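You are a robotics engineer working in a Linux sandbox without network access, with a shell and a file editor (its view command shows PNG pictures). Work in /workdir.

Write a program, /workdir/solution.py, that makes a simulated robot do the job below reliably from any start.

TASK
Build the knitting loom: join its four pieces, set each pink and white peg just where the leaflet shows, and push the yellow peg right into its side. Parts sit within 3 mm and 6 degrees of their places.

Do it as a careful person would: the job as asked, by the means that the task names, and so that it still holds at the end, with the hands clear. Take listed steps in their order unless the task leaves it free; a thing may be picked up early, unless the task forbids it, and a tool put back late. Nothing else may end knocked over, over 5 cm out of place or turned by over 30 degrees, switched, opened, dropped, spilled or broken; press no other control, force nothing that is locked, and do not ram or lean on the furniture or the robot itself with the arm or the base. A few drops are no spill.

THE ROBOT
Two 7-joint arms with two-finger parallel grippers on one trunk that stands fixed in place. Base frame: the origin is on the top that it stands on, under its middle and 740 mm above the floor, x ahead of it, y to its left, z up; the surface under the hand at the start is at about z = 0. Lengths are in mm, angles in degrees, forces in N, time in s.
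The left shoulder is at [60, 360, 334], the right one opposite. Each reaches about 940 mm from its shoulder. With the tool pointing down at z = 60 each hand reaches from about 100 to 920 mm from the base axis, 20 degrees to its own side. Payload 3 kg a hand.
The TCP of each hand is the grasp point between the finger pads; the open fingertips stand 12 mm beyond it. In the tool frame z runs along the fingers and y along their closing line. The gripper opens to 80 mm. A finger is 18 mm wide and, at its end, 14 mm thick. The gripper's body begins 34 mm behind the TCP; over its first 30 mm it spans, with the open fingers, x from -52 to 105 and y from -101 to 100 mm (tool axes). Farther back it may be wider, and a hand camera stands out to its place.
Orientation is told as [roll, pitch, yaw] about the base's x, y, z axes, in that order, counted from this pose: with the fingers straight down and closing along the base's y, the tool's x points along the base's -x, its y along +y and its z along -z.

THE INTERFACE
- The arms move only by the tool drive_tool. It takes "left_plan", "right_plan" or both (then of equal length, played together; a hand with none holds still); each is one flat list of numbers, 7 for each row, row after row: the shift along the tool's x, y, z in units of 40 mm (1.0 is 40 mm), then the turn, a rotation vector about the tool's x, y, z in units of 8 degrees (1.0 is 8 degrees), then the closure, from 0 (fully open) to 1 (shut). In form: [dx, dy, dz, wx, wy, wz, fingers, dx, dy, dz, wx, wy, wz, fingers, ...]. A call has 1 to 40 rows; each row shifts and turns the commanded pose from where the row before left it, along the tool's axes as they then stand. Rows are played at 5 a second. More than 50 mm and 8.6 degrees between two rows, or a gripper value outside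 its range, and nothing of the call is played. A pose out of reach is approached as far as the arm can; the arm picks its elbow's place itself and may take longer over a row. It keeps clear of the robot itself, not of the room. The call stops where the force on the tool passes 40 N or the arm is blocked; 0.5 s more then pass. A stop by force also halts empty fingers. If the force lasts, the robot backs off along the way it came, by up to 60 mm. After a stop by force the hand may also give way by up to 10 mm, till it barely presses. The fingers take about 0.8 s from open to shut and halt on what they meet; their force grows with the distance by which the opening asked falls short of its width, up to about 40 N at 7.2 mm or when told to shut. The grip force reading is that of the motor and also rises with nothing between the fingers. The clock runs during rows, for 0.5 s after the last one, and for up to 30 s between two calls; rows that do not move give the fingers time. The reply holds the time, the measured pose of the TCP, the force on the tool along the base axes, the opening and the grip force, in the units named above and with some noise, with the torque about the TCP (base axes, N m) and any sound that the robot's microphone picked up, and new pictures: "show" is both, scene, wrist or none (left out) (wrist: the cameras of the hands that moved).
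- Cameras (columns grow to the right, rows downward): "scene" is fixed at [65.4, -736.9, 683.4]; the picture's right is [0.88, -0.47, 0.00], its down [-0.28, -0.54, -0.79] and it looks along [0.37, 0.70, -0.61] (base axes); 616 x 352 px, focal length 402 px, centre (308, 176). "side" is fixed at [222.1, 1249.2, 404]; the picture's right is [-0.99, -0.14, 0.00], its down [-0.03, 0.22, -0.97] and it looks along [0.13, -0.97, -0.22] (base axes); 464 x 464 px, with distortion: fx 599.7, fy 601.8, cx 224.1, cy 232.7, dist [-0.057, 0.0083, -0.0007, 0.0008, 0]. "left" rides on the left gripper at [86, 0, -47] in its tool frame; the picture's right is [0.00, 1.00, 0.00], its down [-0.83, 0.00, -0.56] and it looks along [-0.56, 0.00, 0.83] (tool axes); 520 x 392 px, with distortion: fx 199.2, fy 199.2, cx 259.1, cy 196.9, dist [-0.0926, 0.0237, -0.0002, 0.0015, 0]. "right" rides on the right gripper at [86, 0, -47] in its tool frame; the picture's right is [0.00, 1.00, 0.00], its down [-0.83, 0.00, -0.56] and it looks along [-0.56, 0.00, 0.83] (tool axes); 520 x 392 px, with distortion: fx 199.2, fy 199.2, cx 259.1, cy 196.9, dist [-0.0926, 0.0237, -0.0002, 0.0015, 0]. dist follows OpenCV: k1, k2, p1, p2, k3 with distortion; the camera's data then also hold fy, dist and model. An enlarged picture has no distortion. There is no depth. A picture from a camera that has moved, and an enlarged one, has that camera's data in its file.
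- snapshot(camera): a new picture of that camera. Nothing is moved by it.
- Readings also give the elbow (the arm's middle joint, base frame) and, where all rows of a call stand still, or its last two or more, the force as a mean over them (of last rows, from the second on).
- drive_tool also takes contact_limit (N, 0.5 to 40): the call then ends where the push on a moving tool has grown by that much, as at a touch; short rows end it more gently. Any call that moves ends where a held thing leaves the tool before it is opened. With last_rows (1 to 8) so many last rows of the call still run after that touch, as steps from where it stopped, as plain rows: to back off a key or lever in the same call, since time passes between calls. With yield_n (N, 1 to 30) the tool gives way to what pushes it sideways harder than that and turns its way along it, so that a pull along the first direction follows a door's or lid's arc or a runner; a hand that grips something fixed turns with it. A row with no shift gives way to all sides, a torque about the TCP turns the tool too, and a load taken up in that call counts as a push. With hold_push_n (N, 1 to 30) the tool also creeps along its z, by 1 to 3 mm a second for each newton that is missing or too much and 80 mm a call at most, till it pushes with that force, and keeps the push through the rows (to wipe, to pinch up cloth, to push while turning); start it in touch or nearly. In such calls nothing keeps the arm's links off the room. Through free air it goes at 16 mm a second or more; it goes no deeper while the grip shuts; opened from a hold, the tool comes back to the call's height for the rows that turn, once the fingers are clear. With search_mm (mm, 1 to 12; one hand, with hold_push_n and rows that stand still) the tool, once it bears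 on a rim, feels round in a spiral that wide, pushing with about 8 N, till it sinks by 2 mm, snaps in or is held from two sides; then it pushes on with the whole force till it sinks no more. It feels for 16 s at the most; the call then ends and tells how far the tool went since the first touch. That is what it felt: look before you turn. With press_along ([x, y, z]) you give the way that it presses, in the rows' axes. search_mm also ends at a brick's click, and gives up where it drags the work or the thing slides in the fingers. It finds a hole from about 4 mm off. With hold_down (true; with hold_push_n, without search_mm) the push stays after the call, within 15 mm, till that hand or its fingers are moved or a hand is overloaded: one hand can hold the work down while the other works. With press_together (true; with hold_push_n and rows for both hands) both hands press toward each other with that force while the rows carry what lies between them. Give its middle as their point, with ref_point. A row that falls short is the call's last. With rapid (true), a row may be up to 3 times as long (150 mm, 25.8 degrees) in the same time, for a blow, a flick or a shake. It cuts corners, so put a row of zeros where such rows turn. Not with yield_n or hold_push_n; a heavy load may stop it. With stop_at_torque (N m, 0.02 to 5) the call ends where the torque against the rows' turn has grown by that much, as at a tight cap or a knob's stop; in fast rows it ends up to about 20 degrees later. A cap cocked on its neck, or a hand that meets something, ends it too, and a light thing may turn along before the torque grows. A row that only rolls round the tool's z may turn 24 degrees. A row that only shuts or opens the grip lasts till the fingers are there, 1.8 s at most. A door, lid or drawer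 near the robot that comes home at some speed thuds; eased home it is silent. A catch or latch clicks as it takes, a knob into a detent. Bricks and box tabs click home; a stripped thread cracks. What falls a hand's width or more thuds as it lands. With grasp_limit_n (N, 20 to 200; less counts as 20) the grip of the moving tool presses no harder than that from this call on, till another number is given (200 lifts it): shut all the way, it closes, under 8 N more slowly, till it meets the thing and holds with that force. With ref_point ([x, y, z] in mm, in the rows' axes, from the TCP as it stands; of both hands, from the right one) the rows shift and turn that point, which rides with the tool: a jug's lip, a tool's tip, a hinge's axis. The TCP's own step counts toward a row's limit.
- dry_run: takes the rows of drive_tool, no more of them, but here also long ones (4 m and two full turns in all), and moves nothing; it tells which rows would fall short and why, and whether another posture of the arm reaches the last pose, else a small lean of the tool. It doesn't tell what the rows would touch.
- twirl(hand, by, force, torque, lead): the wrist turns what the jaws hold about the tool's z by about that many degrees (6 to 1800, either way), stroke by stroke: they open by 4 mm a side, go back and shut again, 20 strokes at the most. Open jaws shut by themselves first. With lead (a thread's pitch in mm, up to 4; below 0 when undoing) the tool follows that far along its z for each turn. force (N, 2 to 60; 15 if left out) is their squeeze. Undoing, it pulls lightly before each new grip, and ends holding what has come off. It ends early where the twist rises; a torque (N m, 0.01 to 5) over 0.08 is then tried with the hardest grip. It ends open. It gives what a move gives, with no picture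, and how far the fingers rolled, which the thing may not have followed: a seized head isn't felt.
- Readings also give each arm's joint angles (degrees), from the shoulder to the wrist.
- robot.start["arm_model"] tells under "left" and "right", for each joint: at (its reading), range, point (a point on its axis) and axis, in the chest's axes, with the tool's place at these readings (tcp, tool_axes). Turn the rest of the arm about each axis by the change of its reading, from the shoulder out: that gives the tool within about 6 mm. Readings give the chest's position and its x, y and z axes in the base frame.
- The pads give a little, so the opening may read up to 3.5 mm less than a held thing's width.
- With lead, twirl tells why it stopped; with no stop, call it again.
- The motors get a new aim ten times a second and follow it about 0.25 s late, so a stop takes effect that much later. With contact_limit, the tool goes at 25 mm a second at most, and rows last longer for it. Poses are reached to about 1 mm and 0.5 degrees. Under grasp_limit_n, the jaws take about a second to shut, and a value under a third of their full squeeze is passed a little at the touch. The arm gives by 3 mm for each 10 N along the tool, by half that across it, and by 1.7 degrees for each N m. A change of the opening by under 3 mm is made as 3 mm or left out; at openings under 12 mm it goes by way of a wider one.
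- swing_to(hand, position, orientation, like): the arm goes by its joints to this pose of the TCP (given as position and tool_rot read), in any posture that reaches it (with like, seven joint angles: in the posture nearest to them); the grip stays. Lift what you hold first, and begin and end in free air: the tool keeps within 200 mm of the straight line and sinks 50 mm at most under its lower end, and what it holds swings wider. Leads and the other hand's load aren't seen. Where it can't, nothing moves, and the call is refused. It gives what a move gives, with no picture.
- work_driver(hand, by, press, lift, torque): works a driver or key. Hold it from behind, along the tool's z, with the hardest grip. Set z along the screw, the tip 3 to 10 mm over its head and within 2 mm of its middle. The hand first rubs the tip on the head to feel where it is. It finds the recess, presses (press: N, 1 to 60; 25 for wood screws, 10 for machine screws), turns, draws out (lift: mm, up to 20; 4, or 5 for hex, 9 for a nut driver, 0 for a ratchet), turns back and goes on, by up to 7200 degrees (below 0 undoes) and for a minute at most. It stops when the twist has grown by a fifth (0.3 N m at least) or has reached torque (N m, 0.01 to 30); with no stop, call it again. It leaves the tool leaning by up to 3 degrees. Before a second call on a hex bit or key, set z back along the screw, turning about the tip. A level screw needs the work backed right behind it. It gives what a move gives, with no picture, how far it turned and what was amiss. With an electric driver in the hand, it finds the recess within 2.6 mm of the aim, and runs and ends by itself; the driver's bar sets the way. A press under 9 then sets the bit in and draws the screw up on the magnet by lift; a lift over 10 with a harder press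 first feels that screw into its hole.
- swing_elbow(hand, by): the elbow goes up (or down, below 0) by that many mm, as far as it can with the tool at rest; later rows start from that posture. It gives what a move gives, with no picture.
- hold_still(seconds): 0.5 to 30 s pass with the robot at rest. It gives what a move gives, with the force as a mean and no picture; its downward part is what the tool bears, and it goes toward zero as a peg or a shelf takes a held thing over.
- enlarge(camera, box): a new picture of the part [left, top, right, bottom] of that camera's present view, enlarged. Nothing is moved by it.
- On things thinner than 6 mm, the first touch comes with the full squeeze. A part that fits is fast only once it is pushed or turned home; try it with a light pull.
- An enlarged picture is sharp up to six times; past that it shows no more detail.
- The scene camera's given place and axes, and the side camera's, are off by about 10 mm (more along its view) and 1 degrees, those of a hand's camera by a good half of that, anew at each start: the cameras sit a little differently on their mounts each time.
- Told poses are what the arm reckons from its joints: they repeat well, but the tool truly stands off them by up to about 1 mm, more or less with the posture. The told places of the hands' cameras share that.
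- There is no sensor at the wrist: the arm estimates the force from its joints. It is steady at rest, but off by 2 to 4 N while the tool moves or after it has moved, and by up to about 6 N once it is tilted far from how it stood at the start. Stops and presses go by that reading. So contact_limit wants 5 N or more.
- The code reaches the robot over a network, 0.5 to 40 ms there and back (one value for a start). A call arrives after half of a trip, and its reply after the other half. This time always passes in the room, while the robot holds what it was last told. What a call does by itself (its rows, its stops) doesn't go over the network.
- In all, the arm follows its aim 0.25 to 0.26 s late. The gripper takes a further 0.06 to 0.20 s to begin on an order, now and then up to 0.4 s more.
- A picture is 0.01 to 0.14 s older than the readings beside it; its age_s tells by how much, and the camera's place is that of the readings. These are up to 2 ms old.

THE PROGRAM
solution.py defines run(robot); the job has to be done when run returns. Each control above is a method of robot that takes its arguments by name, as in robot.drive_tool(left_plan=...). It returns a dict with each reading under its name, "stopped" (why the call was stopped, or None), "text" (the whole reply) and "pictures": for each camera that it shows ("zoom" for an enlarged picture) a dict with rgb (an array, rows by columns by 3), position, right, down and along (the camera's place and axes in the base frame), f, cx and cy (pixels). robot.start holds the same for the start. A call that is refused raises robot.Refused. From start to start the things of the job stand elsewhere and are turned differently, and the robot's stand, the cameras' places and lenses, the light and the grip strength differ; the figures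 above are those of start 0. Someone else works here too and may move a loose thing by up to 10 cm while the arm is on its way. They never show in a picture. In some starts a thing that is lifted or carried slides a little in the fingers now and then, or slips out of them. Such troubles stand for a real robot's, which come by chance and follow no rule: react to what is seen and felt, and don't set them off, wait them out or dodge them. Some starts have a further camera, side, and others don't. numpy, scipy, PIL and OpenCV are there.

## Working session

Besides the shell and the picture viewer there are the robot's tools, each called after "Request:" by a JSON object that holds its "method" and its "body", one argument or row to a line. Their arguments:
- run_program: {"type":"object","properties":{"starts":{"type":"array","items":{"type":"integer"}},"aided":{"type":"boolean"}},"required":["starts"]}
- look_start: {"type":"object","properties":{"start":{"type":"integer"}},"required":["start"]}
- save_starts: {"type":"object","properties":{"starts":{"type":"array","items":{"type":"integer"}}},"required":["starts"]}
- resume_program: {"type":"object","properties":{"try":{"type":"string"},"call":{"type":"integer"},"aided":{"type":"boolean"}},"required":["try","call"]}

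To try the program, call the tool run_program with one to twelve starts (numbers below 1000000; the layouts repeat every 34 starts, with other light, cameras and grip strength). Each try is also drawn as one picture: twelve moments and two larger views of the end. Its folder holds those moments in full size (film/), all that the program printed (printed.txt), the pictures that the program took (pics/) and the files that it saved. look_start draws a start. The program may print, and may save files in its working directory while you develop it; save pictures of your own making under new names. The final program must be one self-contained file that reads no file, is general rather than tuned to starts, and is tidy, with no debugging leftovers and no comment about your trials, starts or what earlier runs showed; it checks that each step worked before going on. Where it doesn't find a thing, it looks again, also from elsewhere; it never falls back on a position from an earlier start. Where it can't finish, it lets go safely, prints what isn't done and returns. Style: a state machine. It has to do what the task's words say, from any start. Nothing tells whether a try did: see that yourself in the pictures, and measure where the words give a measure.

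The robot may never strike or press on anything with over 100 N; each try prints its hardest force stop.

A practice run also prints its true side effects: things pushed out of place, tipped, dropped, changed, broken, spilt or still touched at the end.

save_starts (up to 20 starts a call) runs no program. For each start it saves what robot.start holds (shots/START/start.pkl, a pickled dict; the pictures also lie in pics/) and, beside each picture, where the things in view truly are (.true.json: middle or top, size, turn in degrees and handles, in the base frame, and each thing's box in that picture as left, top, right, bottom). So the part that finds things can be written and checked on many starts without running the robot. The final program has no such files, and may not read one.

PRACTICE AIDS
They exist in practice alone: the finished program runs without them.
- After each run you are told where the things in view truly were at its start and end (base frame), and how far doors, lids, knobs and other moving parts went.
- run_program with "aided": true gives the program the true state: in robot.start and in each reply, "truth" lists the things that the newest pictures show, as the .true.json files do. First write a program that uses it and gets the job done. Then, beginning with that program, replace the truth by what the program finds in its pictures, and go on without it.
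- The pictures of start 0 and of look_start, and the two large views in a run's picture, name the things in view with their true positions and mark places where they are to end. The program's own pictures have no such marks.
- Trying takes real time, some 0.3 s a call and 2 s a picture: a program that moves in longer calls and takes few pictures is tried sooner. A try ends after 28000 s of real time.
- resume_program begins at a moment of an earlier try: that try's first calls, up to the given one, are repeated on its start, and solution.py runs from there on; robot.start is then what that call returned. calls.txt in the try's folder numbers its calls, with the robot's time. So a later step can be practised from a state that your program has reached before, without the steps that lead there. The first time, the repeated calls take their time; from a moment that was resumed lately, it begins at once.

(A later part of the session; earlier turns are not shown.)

```bash
cd /workdir && cat src/00_head.py src/10_shapes.py src/20_vision.py
```

```text
"""Builds the knitting loom with two arms.  Lengths are in mm, angles in degrees, forces in N.

The hand cameras map the table and are calibrated on the fingers and the pieces.  A state machine then
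lays the purple bar on a free spot, lowers the two bends and the teal bar onto their dovetails, sets the
pink and the white pegs and pushes the yellow peg in.  Every step is aimed and checked by camera.
"""
import itertools
import math
from collections import Counter
from dataclasses import dataclass, field, replace
from enum import Enum, auto
from functools import cached_property

import cv2
import numpy as np
from numpy.linalg import inv
from scipy.optimize import least_squares
from scipy.spatial import cKDTree
from scipy.spatial.transform import Rotation


# ---------------------------------------------------------------- poses (4 x 4 matrices)

def frame(x=0.0, y=0.0, z=0.0, yaw=0.0, pitch=0.0, roll=0.0):
    cy, sy, cp, sp, cr, sr = (f(math.radians(a)) for a in (yaw, pitch, roll) for f in (math.cos, math.sin))
    return np.array([[cy * cp, cy * sp * sr - sy * cr, cy * sp * cr + sy * sr, x],
                     [sy * cp, sy * sp * sr + cy * cr, sy * sp * cr - cy * sr, y],
                     [-sp, cp * sr, cp * cr, z],
                     [0.0, 0.0, 0.0, 1.0]])


FINGERS_DOWN = frame(pitch=180)


def tool_frame(x, y, z, yaw, lean=0.0):
    """A tool pose; a positive lean about the closing line raises the camera's side."""
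    return frame(x, y, z, yaw, lean) @ FINGERS_DOWN


def twist(six):
    """The pose made of a shift and a rotation vector."""
    pose = np.eye(4)
    pose[:3, :3] = cv2.Rodrigues(np.radians(np.asarray(six[3:], float)))[0]
    pose[:3, 3] = six[:3]
    return pose


def untwist(pose):
    return np.r_[pose[:3, 3], Rotation.from_matrix(pose[:3, :3]).as_rotvec(degrees=True)]


def carry(pose, points):
    return np.asarray(points, float) @ pose[:3, :3].T + pose[:3, 3]


def shifted(pose, by):
    moved = pose.copy()
    moved[:3, 3] += by
    return moved


def raised(pose, by):
    return shifted(pose, (0, 0, by))


def heading(vector):
    return math.degrees(math.atan2(vector[1], vector[0]))


def yaw_of(pose):
    return heading(pose[:2, 0])


def wrap(angle):
    return (angle + 180) % 360 - 180


def norm(vector):
    return float(np.linalg.norm(vector))


def angle_between(a, b):
    return math.degrees(math.atan2(norm(np.cross(a, b)), np.dot(a, b)))


def apart(a, b):
    """The horizontal distance between two poses."""
    return norm(a[:2, 3] - b[:2, 3])


def levelled(pose, z=0.0):
    return frame(pose[0, 3], pose[1, 3], z, yaw_of(pose))


def cube(middle, half):
    return box_corners([(-half, half)] * 3) + middle


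def box_corners(box):
    return np.array(list(itertools.product(*box)), float)


def box_distance(points, boxes):
    """Signed distances (points by boxes) to boxes given as ((x0, x1), (y0, y1), (z0, z1))."""
    boxes = np.asarray(boxes, float)
    beyond = np.abs(points[:, None] - boxes.mean(2)) - (boxes[:, :, 1] - boxes[:, :, 0]) / 2
    return np.sqrt((np.maximum(beyond, 0) ** 2).sum(2)) + np.minimum(beyond.max(2), 0)


def ramp(value, zero, one):
    return np.clip((value - zero) / (one - zero), 0, 1)
# ---------------------------------------------------------------- the parts

HEIGHT = 22.0
BEVEL = 0.6
PEG_LENGTH = 52.5
PEG_TIP = 14.0


@dataclass
class Contour:
    """Points on the edges that a camera sees, in the shape's own frame."""
    points: np.ndarray
    tangents: np.ndarray
    outward: np.ndarray
    kinds: np.ndarray

    SKYLINE, CREASE, HOLE = range(3)

    def select(self, keep):
        return Contour(self.points[keep], self.tangents[keep], self.outward[keep], self.kinds[keep])


class Prism:
    """A flat part: an anticlockwise outline drawn up from z = 0, with chamfered holes."""
    CELL = 0.25
    REACH = 91

    def __init__(self, outline, holes=(), height=HEIGHT, all_drilled=True):
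        self.outline = np.array(outline, float)
        self.holes = np.array(holes if all_drilled else (), float).reshape(-1, 2)
        self.peg_seats = [frame(x, y, height - PEG_TIP) for x, y in holes]
        self.height = height
        self.box = (*zip(self.outline.min(0), self.outline.max(0)), (0, height))
        self.middle = np.mean(self.box, 1)
        self.bounds = np.vstack([np.c_[self.outline, np.full(len(self.outline), z)] for z in (0, height)])
        self.rim, self.along = self._walk_round()
        self.mask = np.zeros((int(2 * self.REACH / self.CELL),) * 2, np.uint8)
        cv2.fillPoly(self.mask, [np.int32(np.round((self.outline + self.REACH) / self.CELL))], 1)
        self.mask = cv2.erode(self.mask, np.ones((3, 3)))
        grid = np.mgrid[-self.REACH:self.REACH:7, -self.REACH:self.REACH:7].reshape(2, -1).T
        self.face = grid[self.covers(grid)].astype(float)
        plan = np.vstack([self.face, self.rim[::2]])
        self.balls = np.vstack([np.c_[plan, np.full(len(plan), height), np.zeros(len(plan))],
                                np.c_[self.rim[::2], np.tile([height / 2, 0], (len(self.rim[::2]), 1))]])

    def _walk_round(self):
        points, tangents = [], []
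        for a, b in zip(self.outline, np.roll(self.outline, -1, 0)):
            length = norm(b - a)
            steps = [length / 2] if length < 4 else np.linspace(1.2, length - 1.2, round(length / 2.2))
            points += [a + (b - a) * s / length for s in steps]
            tangents += [(b - a) / length] * len(steps)
        return np.array(points), np.array(tangents)

    def covers(self, points):
        cells = np.clip(np.round((points[..., :2] + self.REACH) / self.CELL).astype(int), 0, len(self.mask) - 1)
        return self.mask[cells[..., 1], cells[..., 0]] > 0

    def hides(self, points, eye):
        """Which points lie behind this part as seen from the eye."""
        sight = eye - points
        to_top = np.clip((self.height - points[:, 2:]) / np.maximum(sight[:, 2:], 1e-6), 0, 1)
        share = to_top * [0.03, 0.08, 0.16, 0.3, 0.45, 0.6, 0.8, 1]
        crossings = points[:, None] + share[..., None] * sight[:, None]
        return (self.covers(crossings) & (share > 0.004)).any(1)

    def contour(self, eye):
        count = len(self.rim)
        tangents = np.c_[self.along, np.zeros(count)]
        outward = np.cross(tangents, [0, 0, 1])
        top, foot = (np.c_[self.rim, np.full(count, z)] for z in (self.height, BEVEL))
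        facing = ((eye - top) * outward).sum(1) / np.linalg.norm(eye - top, axis=1)
        wall = facing > 0.06
        top[wall, 2] -= BEVEL / 3
        sharp = wall | (facing < 0.005)
        seen = wall & ~self.hides(foot, eye)
        points = [top[sharp], foot[seen]]
        directions = [tangents[sharp], tangents[seen]]
        kinds = [np.where(wall[sharp], Contour.CREASE, Contour.SKYLINE), np.full(seen.sum(), Contour.SKYLINE)]
        for hole in self.holes:
            bore = bore_contour(np.r_[hole, self.height], eye)
            points.append(bore.points)
            directions.append(bore.tangents)
            kinds.append(bore.kinds)
        directions = np.vstack(directions)
        return Contour(np.vstack(points), directions, np.cross(directions, [0, 0, 1]), np.concatenate(kinds))


def bore_contour(mouth, eye, count=20):
    """The lower edge of the chamfer of an upright hole, as far as the rim leaves it in sight."""
    turn = np.arange(count) * 2 * np.pi / count
    radial = np.c_[np.cos(turn), np.sin(turn), np.zeros(count)]
    points = mouth + 4.1 * radial - [0, 0, 1]
    sight = eye - points
    seen = (sight * radial).sum(1) < 1.05 * sight[:, 2]
    return Contour(points, np.cross(radial, [0, 0, 1]), -radial, np.full(count, Contour.HOLE)).select(seen)


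class Turned:
    """A round part along z, tip at the origin, made of convex sections given as (z, radius) lists."""

    def __init__(self, sections):
        turn = np.arange(48) * 2 * np.pi / 48
        self.sections = [np.vstack([np.c_[r * np.cos(turn), r * np.sin(turn), np.full(48, z)] for z, r in section])
                         for section in sections]
        self.profile = np.array([ring for section in sections for ring in section], float)
        widest, length = self.profile[:, 1].max(), self.profile[:, 0].max()
        self.box = ((-widest, widest), (-widest, widest), (0, length))
        self.middle = np.mean(self.box, 1)
        self.bounds = np.vstack(self.sections)[::4]
        self.balls = np.array([[0, 0, z, r] for z, r in
                               [(4, 4.5), (9, 4.5), (16, 6.3), (23, 6.3), (30, 6.3), (37, 6.3), (length - 6.5, 7.8)]])

    def radius(self, z):
        return np.interp(z, self.profile[:, 0] + np.arange(len(self.profile)) * 1e-6, self.profile[:, 1], 0, 0)

    def hides(self, points, eye):
        sight = eye - points
        share = np.clip(-(points[:, :2] * sight[:, :2]).sum(1) / ((sight[:, :2] ** 2).sum(1) + 1e-9), 0, 1)
        length = np.linalg.norm(sight, axis=1, keepdims=True)
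        near = points[:, None] + (share[:, None] + np.linspace(-12, 12, 9) / length)[..., None] * sight[:, None]
        radius = self.radius(near[..., 2])
        return ((radius > 0) & (np.hypot(near[..., 0], near[..., 1]) < radius + 0.6)).any(1) & (share > 0)

    def contour(self, eye):
        ahead = (self.middle - eye) / norm(self.middle - eye)
        across = np.cross(ahead, [0.01, 0.007, 1])
        across /= norm(across)
        axes = np.c_[across, np.cross(ahead, across)]

        def flatten(points):
            return np.float32(1000 * ((points - eye) @ axes) / ((points - eye) @ ahead)[:, None])

        hulls = [section[cv2.convexHull(flatten(section), returnPoints=False)[:, 0]] for section in self.sections]
        outlines = [flatten(hull) for hull in hulls]
        points, tangents, outward = [], [], []
        for index, hull in enumerate(hulls):
            loop = np.vstack([hull, hull[:1]])
            run = np.r_[0, np.cumsum(np.linalg.norm(np.diff(loop, axis=0) @ axes, axis=1))]
            marks = np.arange(0.3, run[-1], 0.8)
            here = np.column_stack([np.interp(marks, run, loop[:, k]) for k in range(3)])
            along = np.diff(loop, axis=0)[np.searchsorted(run, marks, side="right") - 1]
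            along /= np.linalg.norm(along, axis=1, keepdims=True)
            out = np.cross(along, ahead)
            out *= np.sign((out * (here - hull.mean(0))).sum(1))[:, None]
            free = np.all([outside(flatten(here), other) > 2 for k, other in enumerate(outlines) if k != index], axis=0)
            points.append(here[free])
            tangents.append(along[free])
            outward.append(out[free])
        points = np.vstack(points)
        return Contour(points, np.vstack(tangents), np.vstack(outward), np.full(len(points), Contour.SKYLINE))


def outside(points, hull):
    """How far points lie outside a convex polygon that runs anticlockwise."""
    normals = (np.roll(hull, -1, 0) - hull)[:, ::-1] * [1, -1]
    normals = normals / (np.linalg.norm(normals, axis=1, keepdims=True) + 1e-9)
    return (points @ normals.T - (hull * normals).sum(1)).max(1)


def arc(radius, first, last, count, x=0.0):
    return [(x + radius * math.cos(a), radius * math.sin(a)) for a in np.radians(np.linspace(first, last, count))]


def bar_outline():
    end = [(56.9, -15), (56.9, -4.95), (66.9, -7.9), (66.9, 7.9), (56.9, 4.95), (56.9, 15)]
    return end + [(-x, -y) for x, y in end]


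def bend_outline():
    def socket(y):
        return [(0.2, y + 5.35), (10.3, y + 8.4), (10.3, y - 8.4), (0.2, y - 5.35)]
    return arc(64.9, -89.82, 89.82, 61) + socket(50) + arc(35.1, 89.67, -89.67, 37) + socket(-50)


def rectangle(length, width):
    return [(length / 2, -width / 2), (length / 2, width / 2), (-length / 2, width / 2), (-length / 2, -width / 2)]


BAR = Prism(bar_outline(), [(-38, 0), (0, 0), (38, 0)])
BEND = Prism(bend_outline(), arc(50, -67.5, 67.5, 4))
RACK = Prism(rectangle(169.6, 79.5), list(itertools.product((-66, -22, 22, 66), (-22, 22))), 24.0, all_drilled=False)
CRADLE = Prism(rectangle(46, 46), height=16.0)
PEG = Turned([[(0, 3.1), (0.9, 4), (PEG_TIP, 4)],
              [(PEG_TIP, 6), (44, 6)],
              [(44, 6), (47, 7.3), (50, 6.9), (PEG_LENGTH, 3.9)]])
SIDE_HOLE = frame(19, -15, 11, yaw=-90, pitch=90)


@dataclass(eq=False)
class Thing:
    shape: object
    colour: str
    pose: np.ndarray

    @property
    def place(self):
        return carry(self.pose, self.shape.middle)

    @property
    def bounds(self):
        return carry(self.pose, self.shape.bounds)

    @property
    def upright(self):
        return self.pose[2, 2] > 0.9

    @property
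    def name(self):
        return f"{self.colour} {'peg' if self.shape is PEG else 'bend' if self.shape is BEND else 'bar'}"

    def balls(self):
        """Balls (x, y, z, radius) that stand for the thing in checks for clearance."""
        return np.c_[carry(self.pose, self.shape.balls[:, :3]), self.shape.balls[:, 3]]


def hidden(points, eye, things):
    """Which points lie behind one of the things."""
    behind = np.zeros(len(points), bool)
    for thing in things:
        back = inv(thing.pose)
        behind[~behind] = thing.shape.hides(carry(back, points[~behind]), carry(back, eye))
    return behind


class Group:
    """Things taken as one rigid shape, whose frame is the base's."""

    def __init__(self, things):
        self.things = things
        self.balls = np.vstack([thing.balls() for thing in things])
        self.middle = self.balls[:, :3].mean(0)

    def contour(self, eye):
        parts = []
        for thing in self.things:
            own = thing.shape.contour(carry(inv(thing.pose), eye))
            others = [other for other in self.things if other is not thing]
            own = own.select(~hidden(carry(thing.pose, own.points), eye, others))
            turn = thing.pose[:3, :3].T
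            parts.append((carry(thing.pose, own.points), own.tangents @ turn, own.outward @ turn, own.kinds))
        return Contour(*map(np.concatenate, zip(*parts)))
# ---------------------------------------------------------------- the hand and its camera

MOUNT = frame(85.8, 0, -47.1, yaw=90, roll=-34.23)
OPEN = 80.0
BODY_BOXES = [((-18, 18), (-101, 101), (-48, -34)),
              ((-24, 24), (-104, 104), (-100, -46)),
              ((-53, -28), (-14, 14), (-77, -45)),
              ((72, 100), (-14, 14), (-70, -47)),
              ((86, 110), (-14, 14), (-84, -58)),
              ((24, 80), (-8, 8), (-106, -66)),
              ((-48, 48), (-82, 82), (-150, -100))]


def finger_boxes(width):
    """Boxes in the tool's frame: for each finger its tip, its slanting middle and its root."""
    boxes = []
    for inner, outer, thick, heights in ((0, 14.5, 9, (-7, 12)), (7, 20, 10, (-14, -7)), (10, 26, 10.5, (-34, -14))):
        boxes += [((-thick, thick), sorted((side * (width / 2 + inner), side * (width / 2 + outer))), heights)
                  for side in (-1, 1)]
    return boxes


def hand_boxes(width):
    return finger_boxes(width) + BODY_BOXES


# Each colour is a product of tests on a pixel's tints (see View.tints), counted from the table's.
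COLOURS = {
    "teal": lambda r, b, light: (ramp(-r, 0.1, 0.3), ramp(b + 0.25 * r, 0.1, 0)),
    "purple": lambda r, b, light: (ramp(b, 0.04, 0.16), ramp(r, 0.08, 0.24), ramp(b - 0.45 * r, -0.08, 0)),
    "pink": lambda r, b, light: (ramp(r, 0.28, 0.55), ramp(b - 0.3 * r, -0.42, -0.3), ramp(b - 0.45 * r, 0, -0.08)),
    "yellow": lambda r, b, light: (ramp(-b - 1.5 * r, 0.05, 0.3), ramp(-b, 0.4, 0.7), ramp(r, 0.05, 0.15)),
    "wood": lambda r, b, light: (ramp(r - b - 0.2 * np.clip(light, -0.8, 0), 0.4, 0.53), ramp(-b, 0.14, 0.22),
                                 ramp(-b - 1.5 * r, 0.25, 0.1)),
    "white": lambda r, b, light: (ramp(r - b + 0.4 * np.clip(light, 0, 0.3), 0.06, 0.22),
                                  ramp(r - b - 0.2 * np.clip(light, -0.8, 0), 0.53, 0.4),
                                  ramp(np.abs(r + b), 0.2, 0.12), ramp(light, -1.0, -0.7)),
    "table": lambda r, b, light: (ramp(r - b, 0.16, 0.1), ramp(np.hypot(r, b), 0.17, 0.11), ramp(light, -1.1, -0.9)),
    "black": lambda r, b, light: (ramp(light, 0.1, -0.9),),
}


class Camera:
    """What is learnt about a hand's camera: its error on the mount and how it renders the table."""

    def __init__(self):
        self.error = np.eye(4)
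        self.table = np.zeros(3)


class View:
    """One enlarged, and so undistorted, picture of a hand's camera."""

    def __init__(self, picture, camera, width, robot_balls=()):
        self.camera = camera
        self.width = width
        self.robot_balls = np.reshape(robot_balls, (-1, 4))
        self.rgb = np.asarray(picture["rgb"])
        self.focal = float(picture["f"])
        self.centre = np.array([picture["cx"], picture["cy"]], float) - 0.5
        self.size = np.array(self.rgb.shape[1::-1])
        u, _, v = np.linalg.svd(np.c_[picture["right"], picture["down"], picture["along"]])
        self.told = np.eye(4)
        self.told[:3, :3], self.told[:3, 3] = u @ v, picture["position"]
        self.tool = self.told @ inv(MOUNT)
        self.maps = {}

    @property
    def pose(self):
        return self.told @ self.camera.error

    @property
    def eye(self):
        return self.pose[:3, 3]

    @property
    def matrix(self):
        lens = np.array([[self.focal, 0, self.centre[0]], [0, self.focal, self.centre[1]], [0, 0, 1]])
        return lens @ inv(self.pose)[:3]

    def project(self, points, pose=None):
        seen = carry(inv(self.pose if pose is None else pose), points)
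        return seen[..., :2] / np.maximum(seen[..., 2:], 1) * self.focal + self.centre

    def contains(self, pixels, margin=1.0):
        return ((pixels >= margin) & (pixels <= self.size - 1 - margin)).all(-1)

    def scale(self, point):
        """Pixels per mm at a point."""
        return self.focal / max(carry(inv(self.pose), point)[2], 20)

    def fill(self, mask, points, value):
        """Paints the convex outline of some points into a mask."""
        cv2.fillConvexPoly(mask, cv2.convexHull(np.int32(np.round(self.project(points)))), value)

    def behind_robot(self, points):
        """Which points have an arm or this camera's own hand in front of them."""
        middles, radii = self.robot_balls[:, :3] - self.eye, self.robot_balls[:, 3]
        rays = points - self.eye
        lengths = np.linalg.norm(rays, axis=1, keepdims=True)
        ahead = rays @ middles.T / lengths
        run = np.clip(ahead, 0, lengths)
        arms = (middles ** 2).sum(1) - 2 * run * ahead + run ** 2 < radii ** 2
        boxes = np.array(finger_boxes(self.width) + BODY_BOXES[:2], float) + [-1.2, 1.2]
        eye = carry(inv(self.tool), self.eye)
        low, high = ((boxes[..., k] - eye) / (rays @ self.tool[:3, :3] + 1e-9)[:, None] for k in (0, 1))
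        enter, leave = np.minimum(low, high).max(2), np.maximum(low, high).min(2)
        return arms.any(1) | ((enter < leave) & (enter > 0) & (enter < 1)).any(1)

    @cached_property
    def clear(self):
        """1 where the picture shows the room, 0 where the robot is in the way."""
        pixels = np.mgrid[:self.size[0]:4, :self.size[1]:4].T + 1.5
        rays = np.dstack([(pixels - self.centre) / self.focal, np.ones(pixels.shape[:2])])
        blocked = self.behind_robot(carry(self.pose, 1000 * rays.reshape(-1, 3))).reshape(pixels.shape[:2])
        return cv2.resize(np.float32(~blocked), tuple(map(int, self.size)), interpolation=cv2.INTER_NEAREST)

    def shows(self, points):
        seen = self.contains(self.project(points), 3)
        if seen.any():
            seen[seen] = ~self.behind_robot(points[seen])
        return seen

    @cached_property
    def smooth(self):
        return cv2.GaussianBlur(np.float32(self.rgb), (0, 0), 0.8)

    @property
    def tints(self):
        """Logarithms of red over green, blue over green, and green."""
        red, green, blue = cv2.split(np.log(self.smooth + 4))
        return np.dstack([red - green, blue - green, green])

    def likeness(self, colour):
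        """For each pixel, from 0 to 1, how well it matches a colour."""
        if colour not in self.maps:
            tints = cv2.split(np.float32(self.tints - self.camera.table))
            self.maps[colour] = np.float32(math.prod(COLOURS[colour](*tints)))
        return self.maps[colour]

    def sample(self, image, pixels):
        if not len(pixels):
            return np.zeros(pixels.shape[:-1] + image.shape[2:], np.float32)
        grid = np.float32(pixels).reshape(len(pixels), -1, 2)
        values = cv2.remap(image, grid, None, cv2.INTER_LINEAR, borderMode=cv2.BORDER_REPLICATE)
        return values.reshape(pixels.shape[:-1] + image.shape[2:])

    def share(self, colour, points):
        """How much of the colour is seen at these points; None if most of them are out of sight."""
        seen = self.shows(points)
        if seen.mean() < 0.5:
            return None
        return float(self.sample(self.likeness(colour), self.project(points[seen])).mean())


# ---------------------------------------------------------------- fitting shapes to pictures

@dataclass
class Matches:
    """Edge points of a shape, the pixels where they were found, and the edges' normals in the picture."""
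    view: View
    points: np.ndarray
    pixels: np.ndarray
    normals: np.ndarray
    sought: int

    def misses(self, pose, camera_pose=None):
        return ((self.view.project(carry(pose, self.points), camera_pose) - self.pixels) * self.normals).sum(1)


def peak_offsets(strength, offsets):
    """For each row the place of its highest value, between the samples, and that value."""
    rows = np.arange(len(strength))
    best = np.clip(strength.argmax(1), 1, len(offsets) - 2)
    before, peak, after = (strength[rows, best + k] for k in (-1, 0, 1))
    nudge = np.clip((before - after) / np.minimum(2 * (before - 2 * peak + after), -1e-9), -1, 1)
    return offsets[best] + nudge * (offsets[1] - offsets[0]), np.where((peak >= before) & (peak >= after), peak, 0)


def in_sight(view, points, others):
    seen = view.shows(points)
    seen[seen] = ~hidden(points[seen], view.eye, others)
    return seen


def visible_contour(view, shape, pose, others=()):
    contour = shape.contour(carry(inv(pose), view.eye))
    return contour.select(in_sight(view, carry(pose, contour.points), others))


def match_edges(view, contour, pose, colours, reach):
    """Looks for a contour's edges within `reach` pixels: from afar by colour, close by by contrast."""
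    coarse = reach > 3
    if coarse:
        contour = contour.select(contour.kinds != Contour.CREASE)
    if not len(contour.points):
        return Matches(view, contour.points, np.zeros((0, 2)), np.zeros((0, 2)), 0)
    pixels = view.project(carry(pose, contour.points))
    along, outward = (view.project(carry(pose, contour.points + 0.1 * d)) - pixels
                      for d in (contour.tangents, contour.outward))
    normals = along[:, ::-1] * [1, -1] / (np.linalg.norm(along, axis=1, keepdims=True) + 1e-9)
    normals *= np.sign((normals * outward).sum(1))[:, None]

    step, side = (0.5, 4) if coarse else (0.25, 4)
    count = math.ceil(reach / step)
    offsets = np.arange(-count, count + 1) * step
    line = pixels[:, None] + (np.arange(-count - side, count + side + 1) * step)[:, None] * normals[:, None]
    own = sum(view.sample(view.likeness(colour), line) for colour in colours)
    rgb = view.sample(view.smooth, line)
    inner, outer = slice(0, -2 * side), slice(2 * side, None)
    change = rgb[:, inner] - rgb[:, outer]
    darker = change.mean(2) / (rgb[:, inner].mean(2) + 10)
    is_hole = (contour.kinds == Contour.HOLE)[:, None]
    if coarse:
        strength = np.where(is_hole, 1.2 * darker * own[:, inner], own[:, inner] - own[:, outer])
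        found, peak = peak_offsets(strength * (1 - 0.4 * (offsets / reach) ** 2), offsets)
        good = peak > 0.22
    else:
        strength = np.linalg.norm(change, axis=2) + np.linalg.norm(change - change.mean(2, keepdims=True), axis=2)
        strength[is_hole & (darker < 0)] = 0
        found, peak = peak_offsets(strength * (1 - 0.15 * (offsets / reach) ** 2), offsets)
        within = view.project(carry(pose, contour.points - 2 * contour.outward))
        deeper = sum(view.sample(view.likeness(colour), within) for colour in colours)
        good = (peak > 9) & (np.maximum(own[:, :side + 1].max(1), deeper) > 0.3)
    return Matches(view, contour.points[good], (pixels + found[:, None] * normals)[good], normals[good], len(good))


@dataclass
class Fit:
    pose: np.ndarray
    quality: float
    matches: list = field(default_factory=list)


def solve_pose(matches, pose, guess, pivot, slack, tolerance):
    """Gauss-Newton on the edge misses, held to the guess by `slack` (mm and degrees about the pivot).

    A seventh unknown is by how many pixels blur and shading make the shape look fatter or thinner all round.
    """
    stiffness = 1 / np.square([*slack, 0.4])
    for _ in range(4):
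        normal, pull = np.diag(stiffness), -np.r_[untwist(inv(guess @ pivot) @ pose @ pivot), 0] * stiffness
        nudges = [pose @ pivot @ twist(0.05 * axis) @ inv(pivot) for axis in np.eye(6)]
        for match in matches:
            if len(match.points):
                misses = match.misses(pose)
                slopes = np.column_stack([*((match.misses(nudge) - misses) / 0.05 for nudge in nudges),
                                          np.ones(len(misses))])
                weights = min(1, 40 / len(misses)) / (tolerance ** 2 + misses ** 2 * (1 + (misses / tolerance) ** 2 / 9))
                normal = normal + slopes.T @ (slopes * weights[:, None])
                pull = pull - slopes.T @ (misses * weights)
        pose = pose @ pivot @ twist(np.linalg.solve(normal, pull)[:6]) @ inv(pivot)
    return pose


def fit_shape(shape, colours, guess, views, slack, reach, others=(), axes=np.eye(4)):
    """Fits a shape that is within `reach` mm of the guess and perhaps behind some others.

    The slack counts along the given axes.  The quality is the share of the shape's edges that agree.
    """
    middle = carry(guess, shape.middle)
    pivot = inv(guess) @ shifted(axes, middle - axes[:3, 3])
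    views = [view for view in views if view.shows(carry(guess, shape.balls[:, :3])).any()]
    pose, matches = guess, []
    if views:
        scales = np.array([view.scale(middle) for view in views])
        spans = [reach] * (2 if reach > 9 else 1)
        while spans[-1] * scales.max() > 5:
            spans.append(spans[-1] * 0.6)
        for reaches in [np.maximum(span * scales, 3.5) for span in spans] + [[2.5] * len(views), [1.8] * len(views)]:
            matches = [match_edges(view, visible_contour(view, shape, pose, others), pose, colours, pixels)
                       for view, pixels in zip(views, reaches)]
            pose = solve_pose(matches, pose, guess, pivot, np.asarray(slack, float), max(0.35, max(reaches) / 6))
    agreeing = sum((np.abs(match.misses(pose)) < 0.9).sum() for match in matches)
    return Fit(pose, agreeing / max(sum(match.sought for match in matches), 25), matches)
```

```bash
cd /workdir && cat src/30_finding.py src/40_arms.py
```

```text
# ---------------------------------------------------------------- finding things

ON_TABLE = (6, 6, 0.7, 0.4, 0.4, 8)
WORK_AREA = ((10, 690), (-1020, 640))
STOCK = {(BAR, "purple"): 1, (BAR, "teal"): 1, (BEND, "teal"): 2, (RACK, "wood"): 2,
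         (PEG, "pink"): 7, (PEG, "white"): 7, (PEG, "yellow"): 1}


class Plan:
    """Pictures laid over one another on level planes.  Maps are indexed [y, x]."""

    def __init__(self, views, area, cell=2.0):
        self.views = views
        self.cell = cell
        self.origin = np.array(area, float)[:, 0]
        self.size = tuple(int(span / cell) for span in np.ptp(area, axis=1))

    def lay(self, view, image, z):
        plane = [[self.cell, 0, self.origin[0]], [0, self.cell, self.origin[1]], [0, 0, z], [0, 0, 1]]
        return cv2.warpPerspective(image, view.matrix @ plane, self.size, flags=cv2.WARP_INVERSE_MAP | cv2.INTER_LINEAR)

    def evidence(self, colour, heights):
        """How much of a colour the pictures show at these heights over each cell."""
        shown, weight = (sum(self.lay(view, image(view), z) for view in self.views for z in heights)
                         for image in (lambda view: view.likeness(colour) * view.clear, lambda view: view.clear))
        return shown / np.maximum(weight, 0.6 * len(heights))

    def places(self, rows, columns):
        return self.origin + self.cell * np.c_[columns, rows]

    def spot(self, evidence, outline, yaws, least, count, band=(3, 8)):
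        """Poses at which an outline is filled with evidence and a band round it isn't, the best first."""
        half = math.ceil((np.linalg.norm(outline, axis=1).max() + band[1]) / self.cell)
        scores = []
        for yaw in yaws:
            inside = np.zeros((2 * half + 1,) * 2, np.uint8)
            corners = np.array(outline) @ frame(yaw=yaw)[:2, :2].T / self.cell + half
            cv2.fillPoly(inside, [np.int32(np.round(corners * 16))], 1, shift=4)
            away = cv2.distanceTransform(1 - inside, cv2.DIST_L2, 5) * self.cell
            ring = (away >= band[0]) & (away <= band[1])
            kernel = np.float32(inside / inside.sum() - ring / ring.sum())
            scores.append(cv2.filter2D(evidence, -1, kernel, borderType=cv2.BORDER_CONSTANT))
        best, places = np.max(scores, 0), []
        while len(places) < count and best.max() > least:
            row, column = map(int, np.unravel_index(best.argmax(), best.shape))
            yaw = yaws[np.argmax([score[row, column] for score in scores])]
            places.append(frame(*self.places(row, column)[0], 0, yaw))
            cv2.circle(best, (column, row), max(4, half // 3), 0, -1)
        return places


def fit_each(thing, views, reach, others=()):
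    """Fits a thing in each of the views that show enough of it."""
    fits = [fit_shape(thing.shape, [thing.colour], thing.pose, [view], (6, 6, 3, 0.8, 0.8, 5), reach, others)
            for view in views]
    return [fit for fit in fits if sum(match.sought for match in fit.matches) > 80]


def confirm_flat(guess, views, others=()):
    """The piece or rack that lies near a guessed one, and how well it fits."""
    fit = fit_shape(guess.shape, [guess.colour], guess.pose, views, ON_TABLE, 14, others)
    thing = replace(guess, pose=levelled(fit.pose))
    return thing, np.mean([fit.quality for fit in fit_each(thing, views, 14, others)] or [0])


def find_flats(plan, former=()):
    """The pieces and the racks.  The places of former things are tried besides those that the colours suggest."""
    candidates = [confirm_flat(thing, plan.views, neighbours(thing, former))
                  for thing in former if thing.shape in (BAR, BEND, RACK)]
    for (shape, colour), count in STOCK.items():
        if shape is not PEG:
            yaws = np.arange(0, 360 if shape is BEND else 180, 7.5)
            evidence = plan.evidence(colour, [shape.height * 0.7])
            candidates += [confirm_flat(Thing(shape, colour, place @ frame(*-shape.middle[:2])), plan.views)
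                           for place in plan.spot(evidence, shape.outline - shape.middle[:2], yaws, 0.4, count + 3)]
    found = []
    for thing, quality in sorted(candidates, key=lambda candidate: -candidate[1]):
        face = carry(thing.pose, np.c_[thing.shape.face, np.zeros(len(thing.shape.face))])
        if (quality > 0.55 and len(of_kind(found, thing.shape, thing.colour)) < STOCK[thing.shape, thing.colour]
                and all(other.shape.covers(carry(inv(other.pose), face)).mean() < 0.2 for other in found)):
            found.append(thing)
    return found


def neighbours(thing, things):
    """The things that are near enough to hide a part of a thing."""
    span = np.ptp(thing.shape.box[:2], axis=1).max() / 2
    return [other for other in things if other is not thing
            and norm(other.place[:2] - thing.place[:2]) < span + (80 if other.shape is PEG else 140)]


def of_kind(things, shape, colour):
    return [thing for thing in things if thing.shape is shape and thing.colour == colour]


def lying_pose(place, cradled=False):
    """A peg that lies with its middle at this place and its head toward the place's x."""
    height, slope = (15.7, 0) if cradled else (6.5, 2.3)
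    return place @ frame(z=height, pitch=90 - slope) @ frame(z=-PEG_LENGTH / 2)


def covered(place, things):
    """Whether a rack or a piece lies at this place."""
    return any(thing.shape in (RACK, BAR, BEND) and thing.shape.covers(carry(inv(thing.pose), place[:3, 3]))
               for thing in things)


def overlap(peg, other):
    return other.shape is PEG and np.linalg.norm(peg.balls()[:, None, :3] - other.balls()[:, :3], axis=2).min() < 7


def peg_colouring(views, colour, pose, others):
    """How much of its colour is seen along a peg, to its left and to its right: a row for each point in sight."""
    axis = carry(pose, np.outer([20, 28, 35, 41, 45, 48, 50], [0, 0, 1]))
    rows = []
    for view in views:
        across = np.cross(pose[:3, 2], axis[-1] - view.eye)
        points = axis[in_sight(view, axis, others)][:, None] + np.outer([0, -11, 11], across / norm(across))
        rows.append(view.sample(view.likeness(colour), view.project(points)))
    return np.vstack(rows)


def peg_score(fit, shades):
    """From 0 to 1: how well a peg's edges fit, and how clearly its colour stands out on both sides."""
    return (fit.quality + shades[:, 0].mean() - shades[:, 1:].mean(0).max()) / 2 if len(shades) > 2 else 0.0


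def peg_guesses(plan, colour, things):
    """Poses at which a peg of this colour may lie or stand, each with its uncertainty."""
    guesses = []
    for cradled in (False, True) if colour == "yellow" else (False,):
        evidence = plan.evidence(colour, [lying_pose(np.eye(4), cradled)[2, 3]])
        guesses += [(lying_pose(place @ frame(yaw=turn) @ frame(-3), cradled), 6)
                    for place in plan.spot(evidence, rectangle(46, 8), np.arange(0, 180, 10), 0.3, 8)
                    if not covered(place, things) for turn in (0, 180)]
    if colour == "yellow":
        return guesses + [(bar.pose @ SIDE_HOLE @ frame(z=-PEG_TIP), 3) for bar in of_kind(things, BAR, "purple")]
    standing = plan.spot(plan.evidence(colour, [34, 42, 49]), arc(3.5, 0, 330, 12), [0], 0.16, 18, (6, 11))
    return (guesses + [(place, 6) for place in standing if not covered(place, things)]
            + [(host.pose @ seat, 3) for host in things if host.shape is not PEG for seat in host.shape.peg_seats])


def find_pegs(plan, colour, things):
    """The pegs of one colour, standing or lying, that aren't among the things; the likeliest first."""
    candidates = []
    for guess, reach in peg_guesses(plan, colour, things):
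        near = neighbours(Thing(PEG, colour, guess), things)
        fit = fit_shape(PEG, [colour], guess, plan.views, ON_TABLE, reach, near)
        shades = peg_colouring(plan.views, colour, fit.pose, near)
        candidates.append((peg_score(fit, shades), reach, Thing(PEG, colour, fit.pose), len(shades), near))
    found = []
    for score, _, peg, shown, near in sorted(candidates, key=lambda candidate: candidate[1] / 40 - candidate[0]):
        if (score > 0.56 and not any(overlap(peg, other) for other in near + found)
                and len(peg_colouring(plan.views, colour, peg.pose, near + found)) > 0.45 * shown):
            found.append(peg)
    return found[:STOCK[PEG, colour]]


def on_cradle(peg):
    """Whether the yellow peg is neither on the table nor in the purple bar."""
    return peg.place[2] > 13.5


def cradle_under(peg):
    return Thing(CRADLE, "wood", frame(*carry(peg.pose, [0, 0, 29])[:2], 0, heading(peg.pose[:3, 2])))


def side_hole_contrast(view, bar_pose):
    """How much the place of the side hole differs from the wall beside it; near 0 on the plain side."""
    patch = np.mgrid[-7:7.1:0.5, -7:7.1:0.5, :1].reshape(3, -1).T

    def roughness(along):
        light = view.sample(view.tints[..., 2], view.project(carry(bar_pose @ frame(along) @ SIDE_HOLE, patch)))
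        light = cv2.GaussianBlur(light.reshape(29, 29), (0, 0), 1.5).ravel()
        shading = np.c_[patch[:, :2], patch[:, 0] ** 2, np.ones(len(patch))]
        return np.std(light - shading @ np.linalg.lstsq(shading, light, rcond=None)[0])

    return roughness(0) - min(roughness(-19), roughness(19))


class Clutter:
    """Whatever else stands on the table, carved out of the space in which the pictures don't show the table."""
    CELL = 6.0
    LEAFLET_SLOPE = math.tan(math.radians(61))

    def __init__(self, views, things):
        plan = Plan(views, ((-60, 900), (-1200, 900)), self.CELL)
        bare, known = [], []
        for view in views:
            bare.append(cv2.erode(np.float32(view.likeness("table") > 0.5) * view.clear, np.ones((3, 3))))
            mask = np.zeros(view.clear.shape, np.uint8)
            for thing in things:
                view.fill(mask, thing.bounds, 1)
            known.append(cv2.dilate(mask, np.ones((13, 13))))

        def count(masks, z):
            return sum(plan.lay(view, np.float32(mask), z) for view, mask in zip(views, masks))

        free = count(bare, 0) > 0.3
        self.outline = self._table_outline(plan, free)
        self.wall = self._far_edge()
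        cells = plan.places(*np.indices(free.shape).reshape(2, -1))
        on_table = (outside(cells, self.outline) < -self.CELL).reshape(free.shape)
        unexplained = count([view.clear * (1 - mask) for view, mask in zip(views, known)], 0) > 0.5
        solid = cv2.morphologyEx(np.uint8(on_table & unexplained & ~free), cv2.MORPH_OPEN, np.ones((2, 2)))
        heights, rising = np.zeros(free.shape), solid > 0
        for z in range(15, 301, 15):
            heights[rising] = z
            rising &= count(bare, z) < 0.3
        self._slope_leaflets(solid, heights, (cells @ self.wall[:2] - self.wall[2]).reshape(free.shape))
        self.balls = self._stack(plan, heights)

    @staticmethod
    def _table_outline(plan, free):
        _, labels, stats, _ = cv2.connectedComponentsWithStats(cv2.morphologyEx(np.uint8(free), cv2.MORPH_OPEN,
                                                                                np.ones((3, 3))))
        cells = plan.places(*np.nonzero(labels == 1 + stats[1:, cv2.CC_STAT_AREA].argmax()))
        return cv2.approxPolyDP(cv2.convexHull(np.float32(cells)), 6, True)[:, 0]

    def _far_edge(self):
        """The wall behind the table, as its normal and its distance from the origin."""
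        normals = (np.roll(self.outline, -1, 0) - self.outline)[:, ::-1] * [1, -1]
        longest = np.argmax(normals[:, 0] * (normals[:, 0] > 2 * np.abs(normals[:, 1])))
        normal = normals[longest] / norm(normals[longest])
        return np.r_[normal, self.outline[longest] @ normal]

    def _slope_leaflets(self, solid, heights, depth):
        """A wide thing that reaches back to the wall is a leaflet, and leans back."""
        count, labels = cv2.connectedComponents(cv2.morphologyEx(solid, cv2.MORPH_CLOSE, np.ones((3, 3))))
        for label in range(1, count):
            part = labels == label
            if part.sum() * self.CELL ** 2 > 40000 and depth[part].max() > -60:
                heights[part] = np.minimum(self.LEAFLET_SLOPE * (depth[part] - depth[part].min() + self.CELL), 265)

    def _stack(self, plan, heights):
        lowest_near = cv2.erode(heights, np.ones((3, 3)))
        rows, columns = np.nonzero(heights)
        balls = [(*place, z, self.CELL / 2) for place, row, column in zip(plan.places(rows, columns), rows, columns)
                 for z in np.arange(heights[row, column], lowest_near[row, column] - 1, -14)]
        return np.array(balls).reshape(-1, 4)


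# ---------------------------------------------------------------- calibrating the cameras

PAD_CORNERS = np.array([(8.8, 9.7, 10.1), (11.85, 7.73, -6.2), (-6.3, 7.43, -6.47)])


def pad_contour(width):
    """The edges of the black finger pads, in the tool's frame."""
    tip, near, far = PAD_CORNERS + [0, width / 2, 0]
    inward = np.array([0, -5, 0])
    edges = [(tip + inward, tip), (tip, near), (near, far), (far, far + inward)]
    points = np.vstack([np.linspace(a, b, 10)[1:-1] for a, b in edges])
    tangents = np.repeat([(b - a) / norm(b - a) for a, b in edges], 8, axis=0)
    outward = np.repeat([(0, 0, 1), (0, 1, 0), (0, 1, 0), (-1, 0, 0)], 8, axis=0)
    both = [np.vstack([part, part * [1, -1, 1]]) for part in (points, tangents, outward)]
    return Contour(*both, np.full(64, Contour.SKYLINE))


def match_pads(view, reach):
    contour = pad_contour(view.width)
    contour = contour.select(view.contains(view.project(carry(view.tool, contour.points)), 8))
    return match_edges(view, contour, view.tool, ["black"], reach)


def learn_table_colour(camera, views):
    grid = np.c_[np.mgrid[150:450:10, -700:400:10].reshape(2, -1).T, np.zeros(3300)]
    tints = [view.sample(view.tints, pixels[view.contains(pixels)]) for view in views for pixels in [view.project(grid)]]
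    camera.table = np.median(np.vstack(tints), axis=0)


def find_pads(camera, views):
    """Tries out shifts of the camera on its mount until the pads are where they belong."""
    shifts = np.mgrid[-15:15.1:1.5, -15:15.1:1.5, -35:35.1:2.5].reshape(3, -1).T
    scores = np.zeros(len(shifts))
    for view in views:
        contour = pad_contour(view.width)
        for sign in (1, -1):
            points = carry(view.tool, (contour.points - 1.5 * sign * contour.outward)[::2])
            points = points[view.contains(view.project(points, view.told))]
            if len(points):
                pixels = view.project(points - (shifts @ view.told[:3, :3].T)[:, None], view.told)
                scores += sign * view.sample(view.likeness("black"), pixels).sum(1)
    camera.error = frame(*shifts[scores.argmax()])


def adjust(cameras, pads, sightings):
    """Finds the cameras' errors and the things' places that agree best with all the matched edges."""
    def settle(values):
        for camera, six in zip(cameras, values[:6 * len(cameras)].reshape(-1, 6)):
            camera.error = twist(six)
        for (thing, _), (x, y, yaw) in zip(sightings, values[6 * len(cameras):].reshape(-1, 3)):
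            thing.pose = frame(x, y, 0, yaw)

    def weighed(match, pose, spread):
        return match.misses(pose) / (match.view.scale(pose[:3, 3]) * spread * math.sqrt(len(match.points) / 4 + 1))

    def misses(values):
        settle(values)
        return np.concatenate([values[:6 * len(cameras)] / slack]
                              + [weighed(match, match.view.tool, 0.15) for match in pads]
                              + [weighed(match, thing.pose, 0.7) for thing, fits in sightings
                                 for fit in fits for match in fit.matches])

    tilt = 0.6 if sightings else 0.02
    slack = np.tile([6, 6, 15, tilt, tilt, 0.6], len(cameras))
    start = [untwist(camera.error) for camera in cameras]
    start += [[*thing.pose[:2, 3], yaw_of(thing.pose)] for thing, _ in sightings]
    settle(least_squares(misses, np.concatenate(start), loss="soft_l1", f_scale=0.5, max_nfev=15).x)


def calibrate_on_fingers(views):
    cameras = list({id(view.camera): view.camera for view in views}.values())
    for camera in cameras:
        own = [view for view in views if view.camera is camera]
        learn_table_colour(camera, own)
        find_pads(camera, own)
    for reach in (8, 5, 2.5):
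        adjust(cameras, [match_pads(view, reach) for view in views], [])


def calibrate_on_things(views, things):
    cameras = list({id(view.camera): view.camera for view in views}.values())
    pads = [match_pads(view, 2.5) for view in views]
    for reach in (14, 4):
        adjust(cameras, pads, [(thing, fit_each(thing, views, reach)) for thing in things])
# ---------------------------------------------------------------- moving the arms

class Trouble(Exception):
    """A step did not go as it should."""


class Rig:
    """The robot's controls, its latest readings and its two arms."""

    def __init__(self, robot):
        self.robot = robot
        self.readings = dict(robot.start)
        self.arms = [Arm(self, "right", -1), Arm(self, "left", 1)]

    def call(self, control, **arguments):
        try:
            reply = getattr(self.robot, control)(**arguments)
        except self.robot.Refused as refusal:
            raise Trouble(f"{control} was refused: {refusal}") from None
        if control != "dry_run":
            self.readings.update(reply)
        return reply


class Arm:
    """One arm with its hand and camera.

    A stance is a tool pose told from the arm's base: bearing, radius, height, yaw from the bearing, pitch, roll.
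    The drift takes a pose as the latest picture has it to the same pose as the arm's readings have it.
    """
    SHOULDER_HEIGHT = 334.0
    PARKING, FAR_PARKING = -45, -100
    TILES = ([30, 0, 270, 181], [250, 0, 490, 181], [30, 160, 270, 341], [250, 160, 490, 341])

    def __init__(self, rig, name, side):
        self.rig = rig
        self.name = name
        self.side = side
        self.base = np.add(rig.readings["arm_model"][name]["point"][0], rig.readings["chest position"]) * [1, 1, 0]
        self.lens = {key: rig.readings["pictures"][name].get(key) for key in ("f", "cx", "cy", "dist")}
        self.camera = Camera()
        self.closure = 0.0
        self.drift = np.eye(4)
        self.parked = None

    def reading(self, name):
        return np.array(self.rig.readings[f"{self.name}_{name}"], float)

    @property
    def pose(self):
        roll, pitch, yaw = self.reading("tool_rot")
        return frame(*self.reading("position"), yaw, pitch, roll) @ FINGERS_DOWN

    @property
    def width(self):
        return float(self.reading("gripper_width"))

    @property
    def force(self):
        return self.reading("wrist_force")

    @property
    def other(self):
        return next(arm for arm in self.rig.arms if arm is not self)

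    def stance(self, pose):
        offset = pose[:3, 3] - self.base
        turn = (pose @ FINGERS_DOWN)[:3, :3]
        yaw = wrap(yaw_of(turn) - heading(offset) + 45 * self.side) - 45 * self.side
        return np.array([heading(offset), norm(offset[:2]), offset[2], yaw,
                         -math.degrees(math.asin(turn[2, 0])), heading(turn[2, :0:-1])])

    def pose_at(self, stance):
        bearing, radius, z, yaw, pitch, roll = stance
        place = carry(frame(*self.base, bearing), [radius, 0, z])
        return frame(*place, bearing + yaw, pitch, roll) @ FINGERS_DOWN

    def spare_reach(self, pose):
        """How far the pose is from the limits of the elbow, in mm, and of the wrist's roll, in degrees."""
        bearing, _, _, yaw, _, _ = self.stance(pose)
        seen = frame(yaw=-bearing) @ shifted(pose, -self.base - [0, 0, self.SHOULDER_HEIGHT])
        outward = np.array([-seen[2, 2], 0, seen[0, 2]])
        span = norm(seen[:3, 3] - 207 * seen[:3, 2] - 88 * outward / norm(outward))
        return min(span - 216, 700 - span, 105 - self.side * yaw, 195 + self.side * yaw)

    def balls(self, with_hand):
        """Balls that cover the base and the upper arm, and perhaps the rest of the arm."""
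        joints = [self.base, self.base + [0, 0, self.SHOULDER_HEIGHT], self.reading("elbow")]
        if with_hand:
            joints += list(carry(self.pose, [[0, 0, -260], [0, 0, -60]]))
        return np.array([[*(self.base - [85, 0, 0]), 108]]
                        + [[*point, 85] for a, b in zip(joints, joints[1:]) for point in np.linspace(a, b, 7)])

    def rows(self, poses, step=40.0, turn=8.0):
        """Rows along straight lines from the present pose through the poses; None stands for a row of rest."""
        here, rows = self.pose, []
        for pose in poses:
            six = np.zeros(6) if pose is None else untwist(inv(here) @ pose)
            count = max(1, math.ceil(norm(six[:3]) / step), math.ceil(norm(six[3:]) / turn))
            shift, spin = six[:3] / count, six[3:] / count
            for _ in range(count):
                rows.append([*(shift / 40), *(spin / 8), self.closure])
                shift = shift @ twist([0, 0, 0, *spin])[:3, :3]
            here = here if pose is None else pose
        return rows

    def play(self, rows, **options):
        """Plays rows; tells why they were stopped, or None."""
        self.parked = None
        for first in range(0, len(rows), 40):
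            plan = {f"{self.name}_plan": [float(value) for row in rows[first:first + 40] for value in row]}
            stopped = self.rig.call("drive_tool", **plan, **options)["stopped"]
            if stopped:
                return stopped
        return None

    def try_move(self, *poses, step=40.0, turn=8.0, **options):
        return self.play(self.rows(poses, step, turn), **options)

    def move(self, *poses, **options):
        """Moves through the poses and makes sure that the hand arrives."""
        stopped = self.try_move(*poses, **options)
        miss = untwist(inv(self.pose) @ next(pose for pose in poses[::-1] if pose is not None))
        if stopped or norm(miss[:3]) > 8 or norm(miss[3:]) > 4:
            raise Trouble(f"the {self.name} hand did not arrive: {stopped or 'out of reach'}")

    def can_follow(self, poses):
        """Whether the robot says that the hand can go through these poses from where it is."""
        poses = [pose for pose in poses if pose is not None]
        rows = self.rows([poses[k] for k in np.unique(np.linspace(0, len(poses) - 1, 40).round().astype(int))],
                         math.inf, math.inf)
        if np.linalg.norm(np.array(rows)[:, 3:6], axis=1).sum() * 8 > 715:
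            return False
        reply = self.rig.call("dry_run", **{f"{self.name}_plan": [float(value) for row in rows for value in row]})
        return not any("fall short" in key for key in reply)

    def grip(self, width, **options):
        self.closure = 1 - width / OPEN
        self.try_move(None, **options)

    def perch(self, bearing):
        """Swings the camera high over the table, into a relaxed posture; the bearing counts toward the middle."""
        yaw = -self.side * bearing
        tool = self.pose_at([yaw, 320, 470, 0, 25, 0]) @ frame(*-MOUNT[:3, 3])
        stopped = self.rig.call("swing_to", hand=self.name, position=tool[:3, 3].tolist(), orientation=[0, 25, yaw],
                                like=[bearing, 0, 0, 110, 0, 100, 0])["stopped"]
        if stopped:
            raise Trouble(f"the {self.name} arm was stopped: {stopped}")
        self.parked = bearing if bearing in (self.PARKING, self.FAR_PARKING) else None

    def picture(self, box):
        reply = self.rig.call("enlarge", camera=self.name, box=[float(edge) for edge in box])
        view = View(reply["pictures"]["zoom"], self.camera, self.width,
                    np.vstack([self.balls(False), self.other.balls(True)]))
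        self.drift = self.pose @ inv(view.tool)
        return view

    def tiles(self):
        return [self.picture(box) for box in self.TILES]

    def look(self, points):
        """An enlarged picture that shows these points as far as the camera does."""
        seen = carry(inv(self.pose @ MOUNT @ self.camera.error), points)
        rays = np.clip(seen[:, :2] / np.maximum(seen[:, 2:], 10), -1.5, 1.5)
        squares = (rays ** 2).sum(1, keepdims=True)
        k1, k2 = (0, 0) if self.lens["dist"] is None else self.lens["dist"][:2]
        pixels = [self.lens["cx"], self.lens["cy"]] + self.lens["f"] * rays * (1 + k1 * squares + k2 * squares ** 2)
        size = np.array([520.0, 392.0])
        low, high = np.clip(pixels.min(0) - 6, 0, size), np.clip(pixels.max(0) + 6, 0, size)
        half = size / 2 * np.clip(((high - low) / size).max(), 1 / 6, 0.95)
        middle = np.clip((low + high) / 2, half, size - half)
        return self.picture(np.r_[middle - half, middle + half])
```

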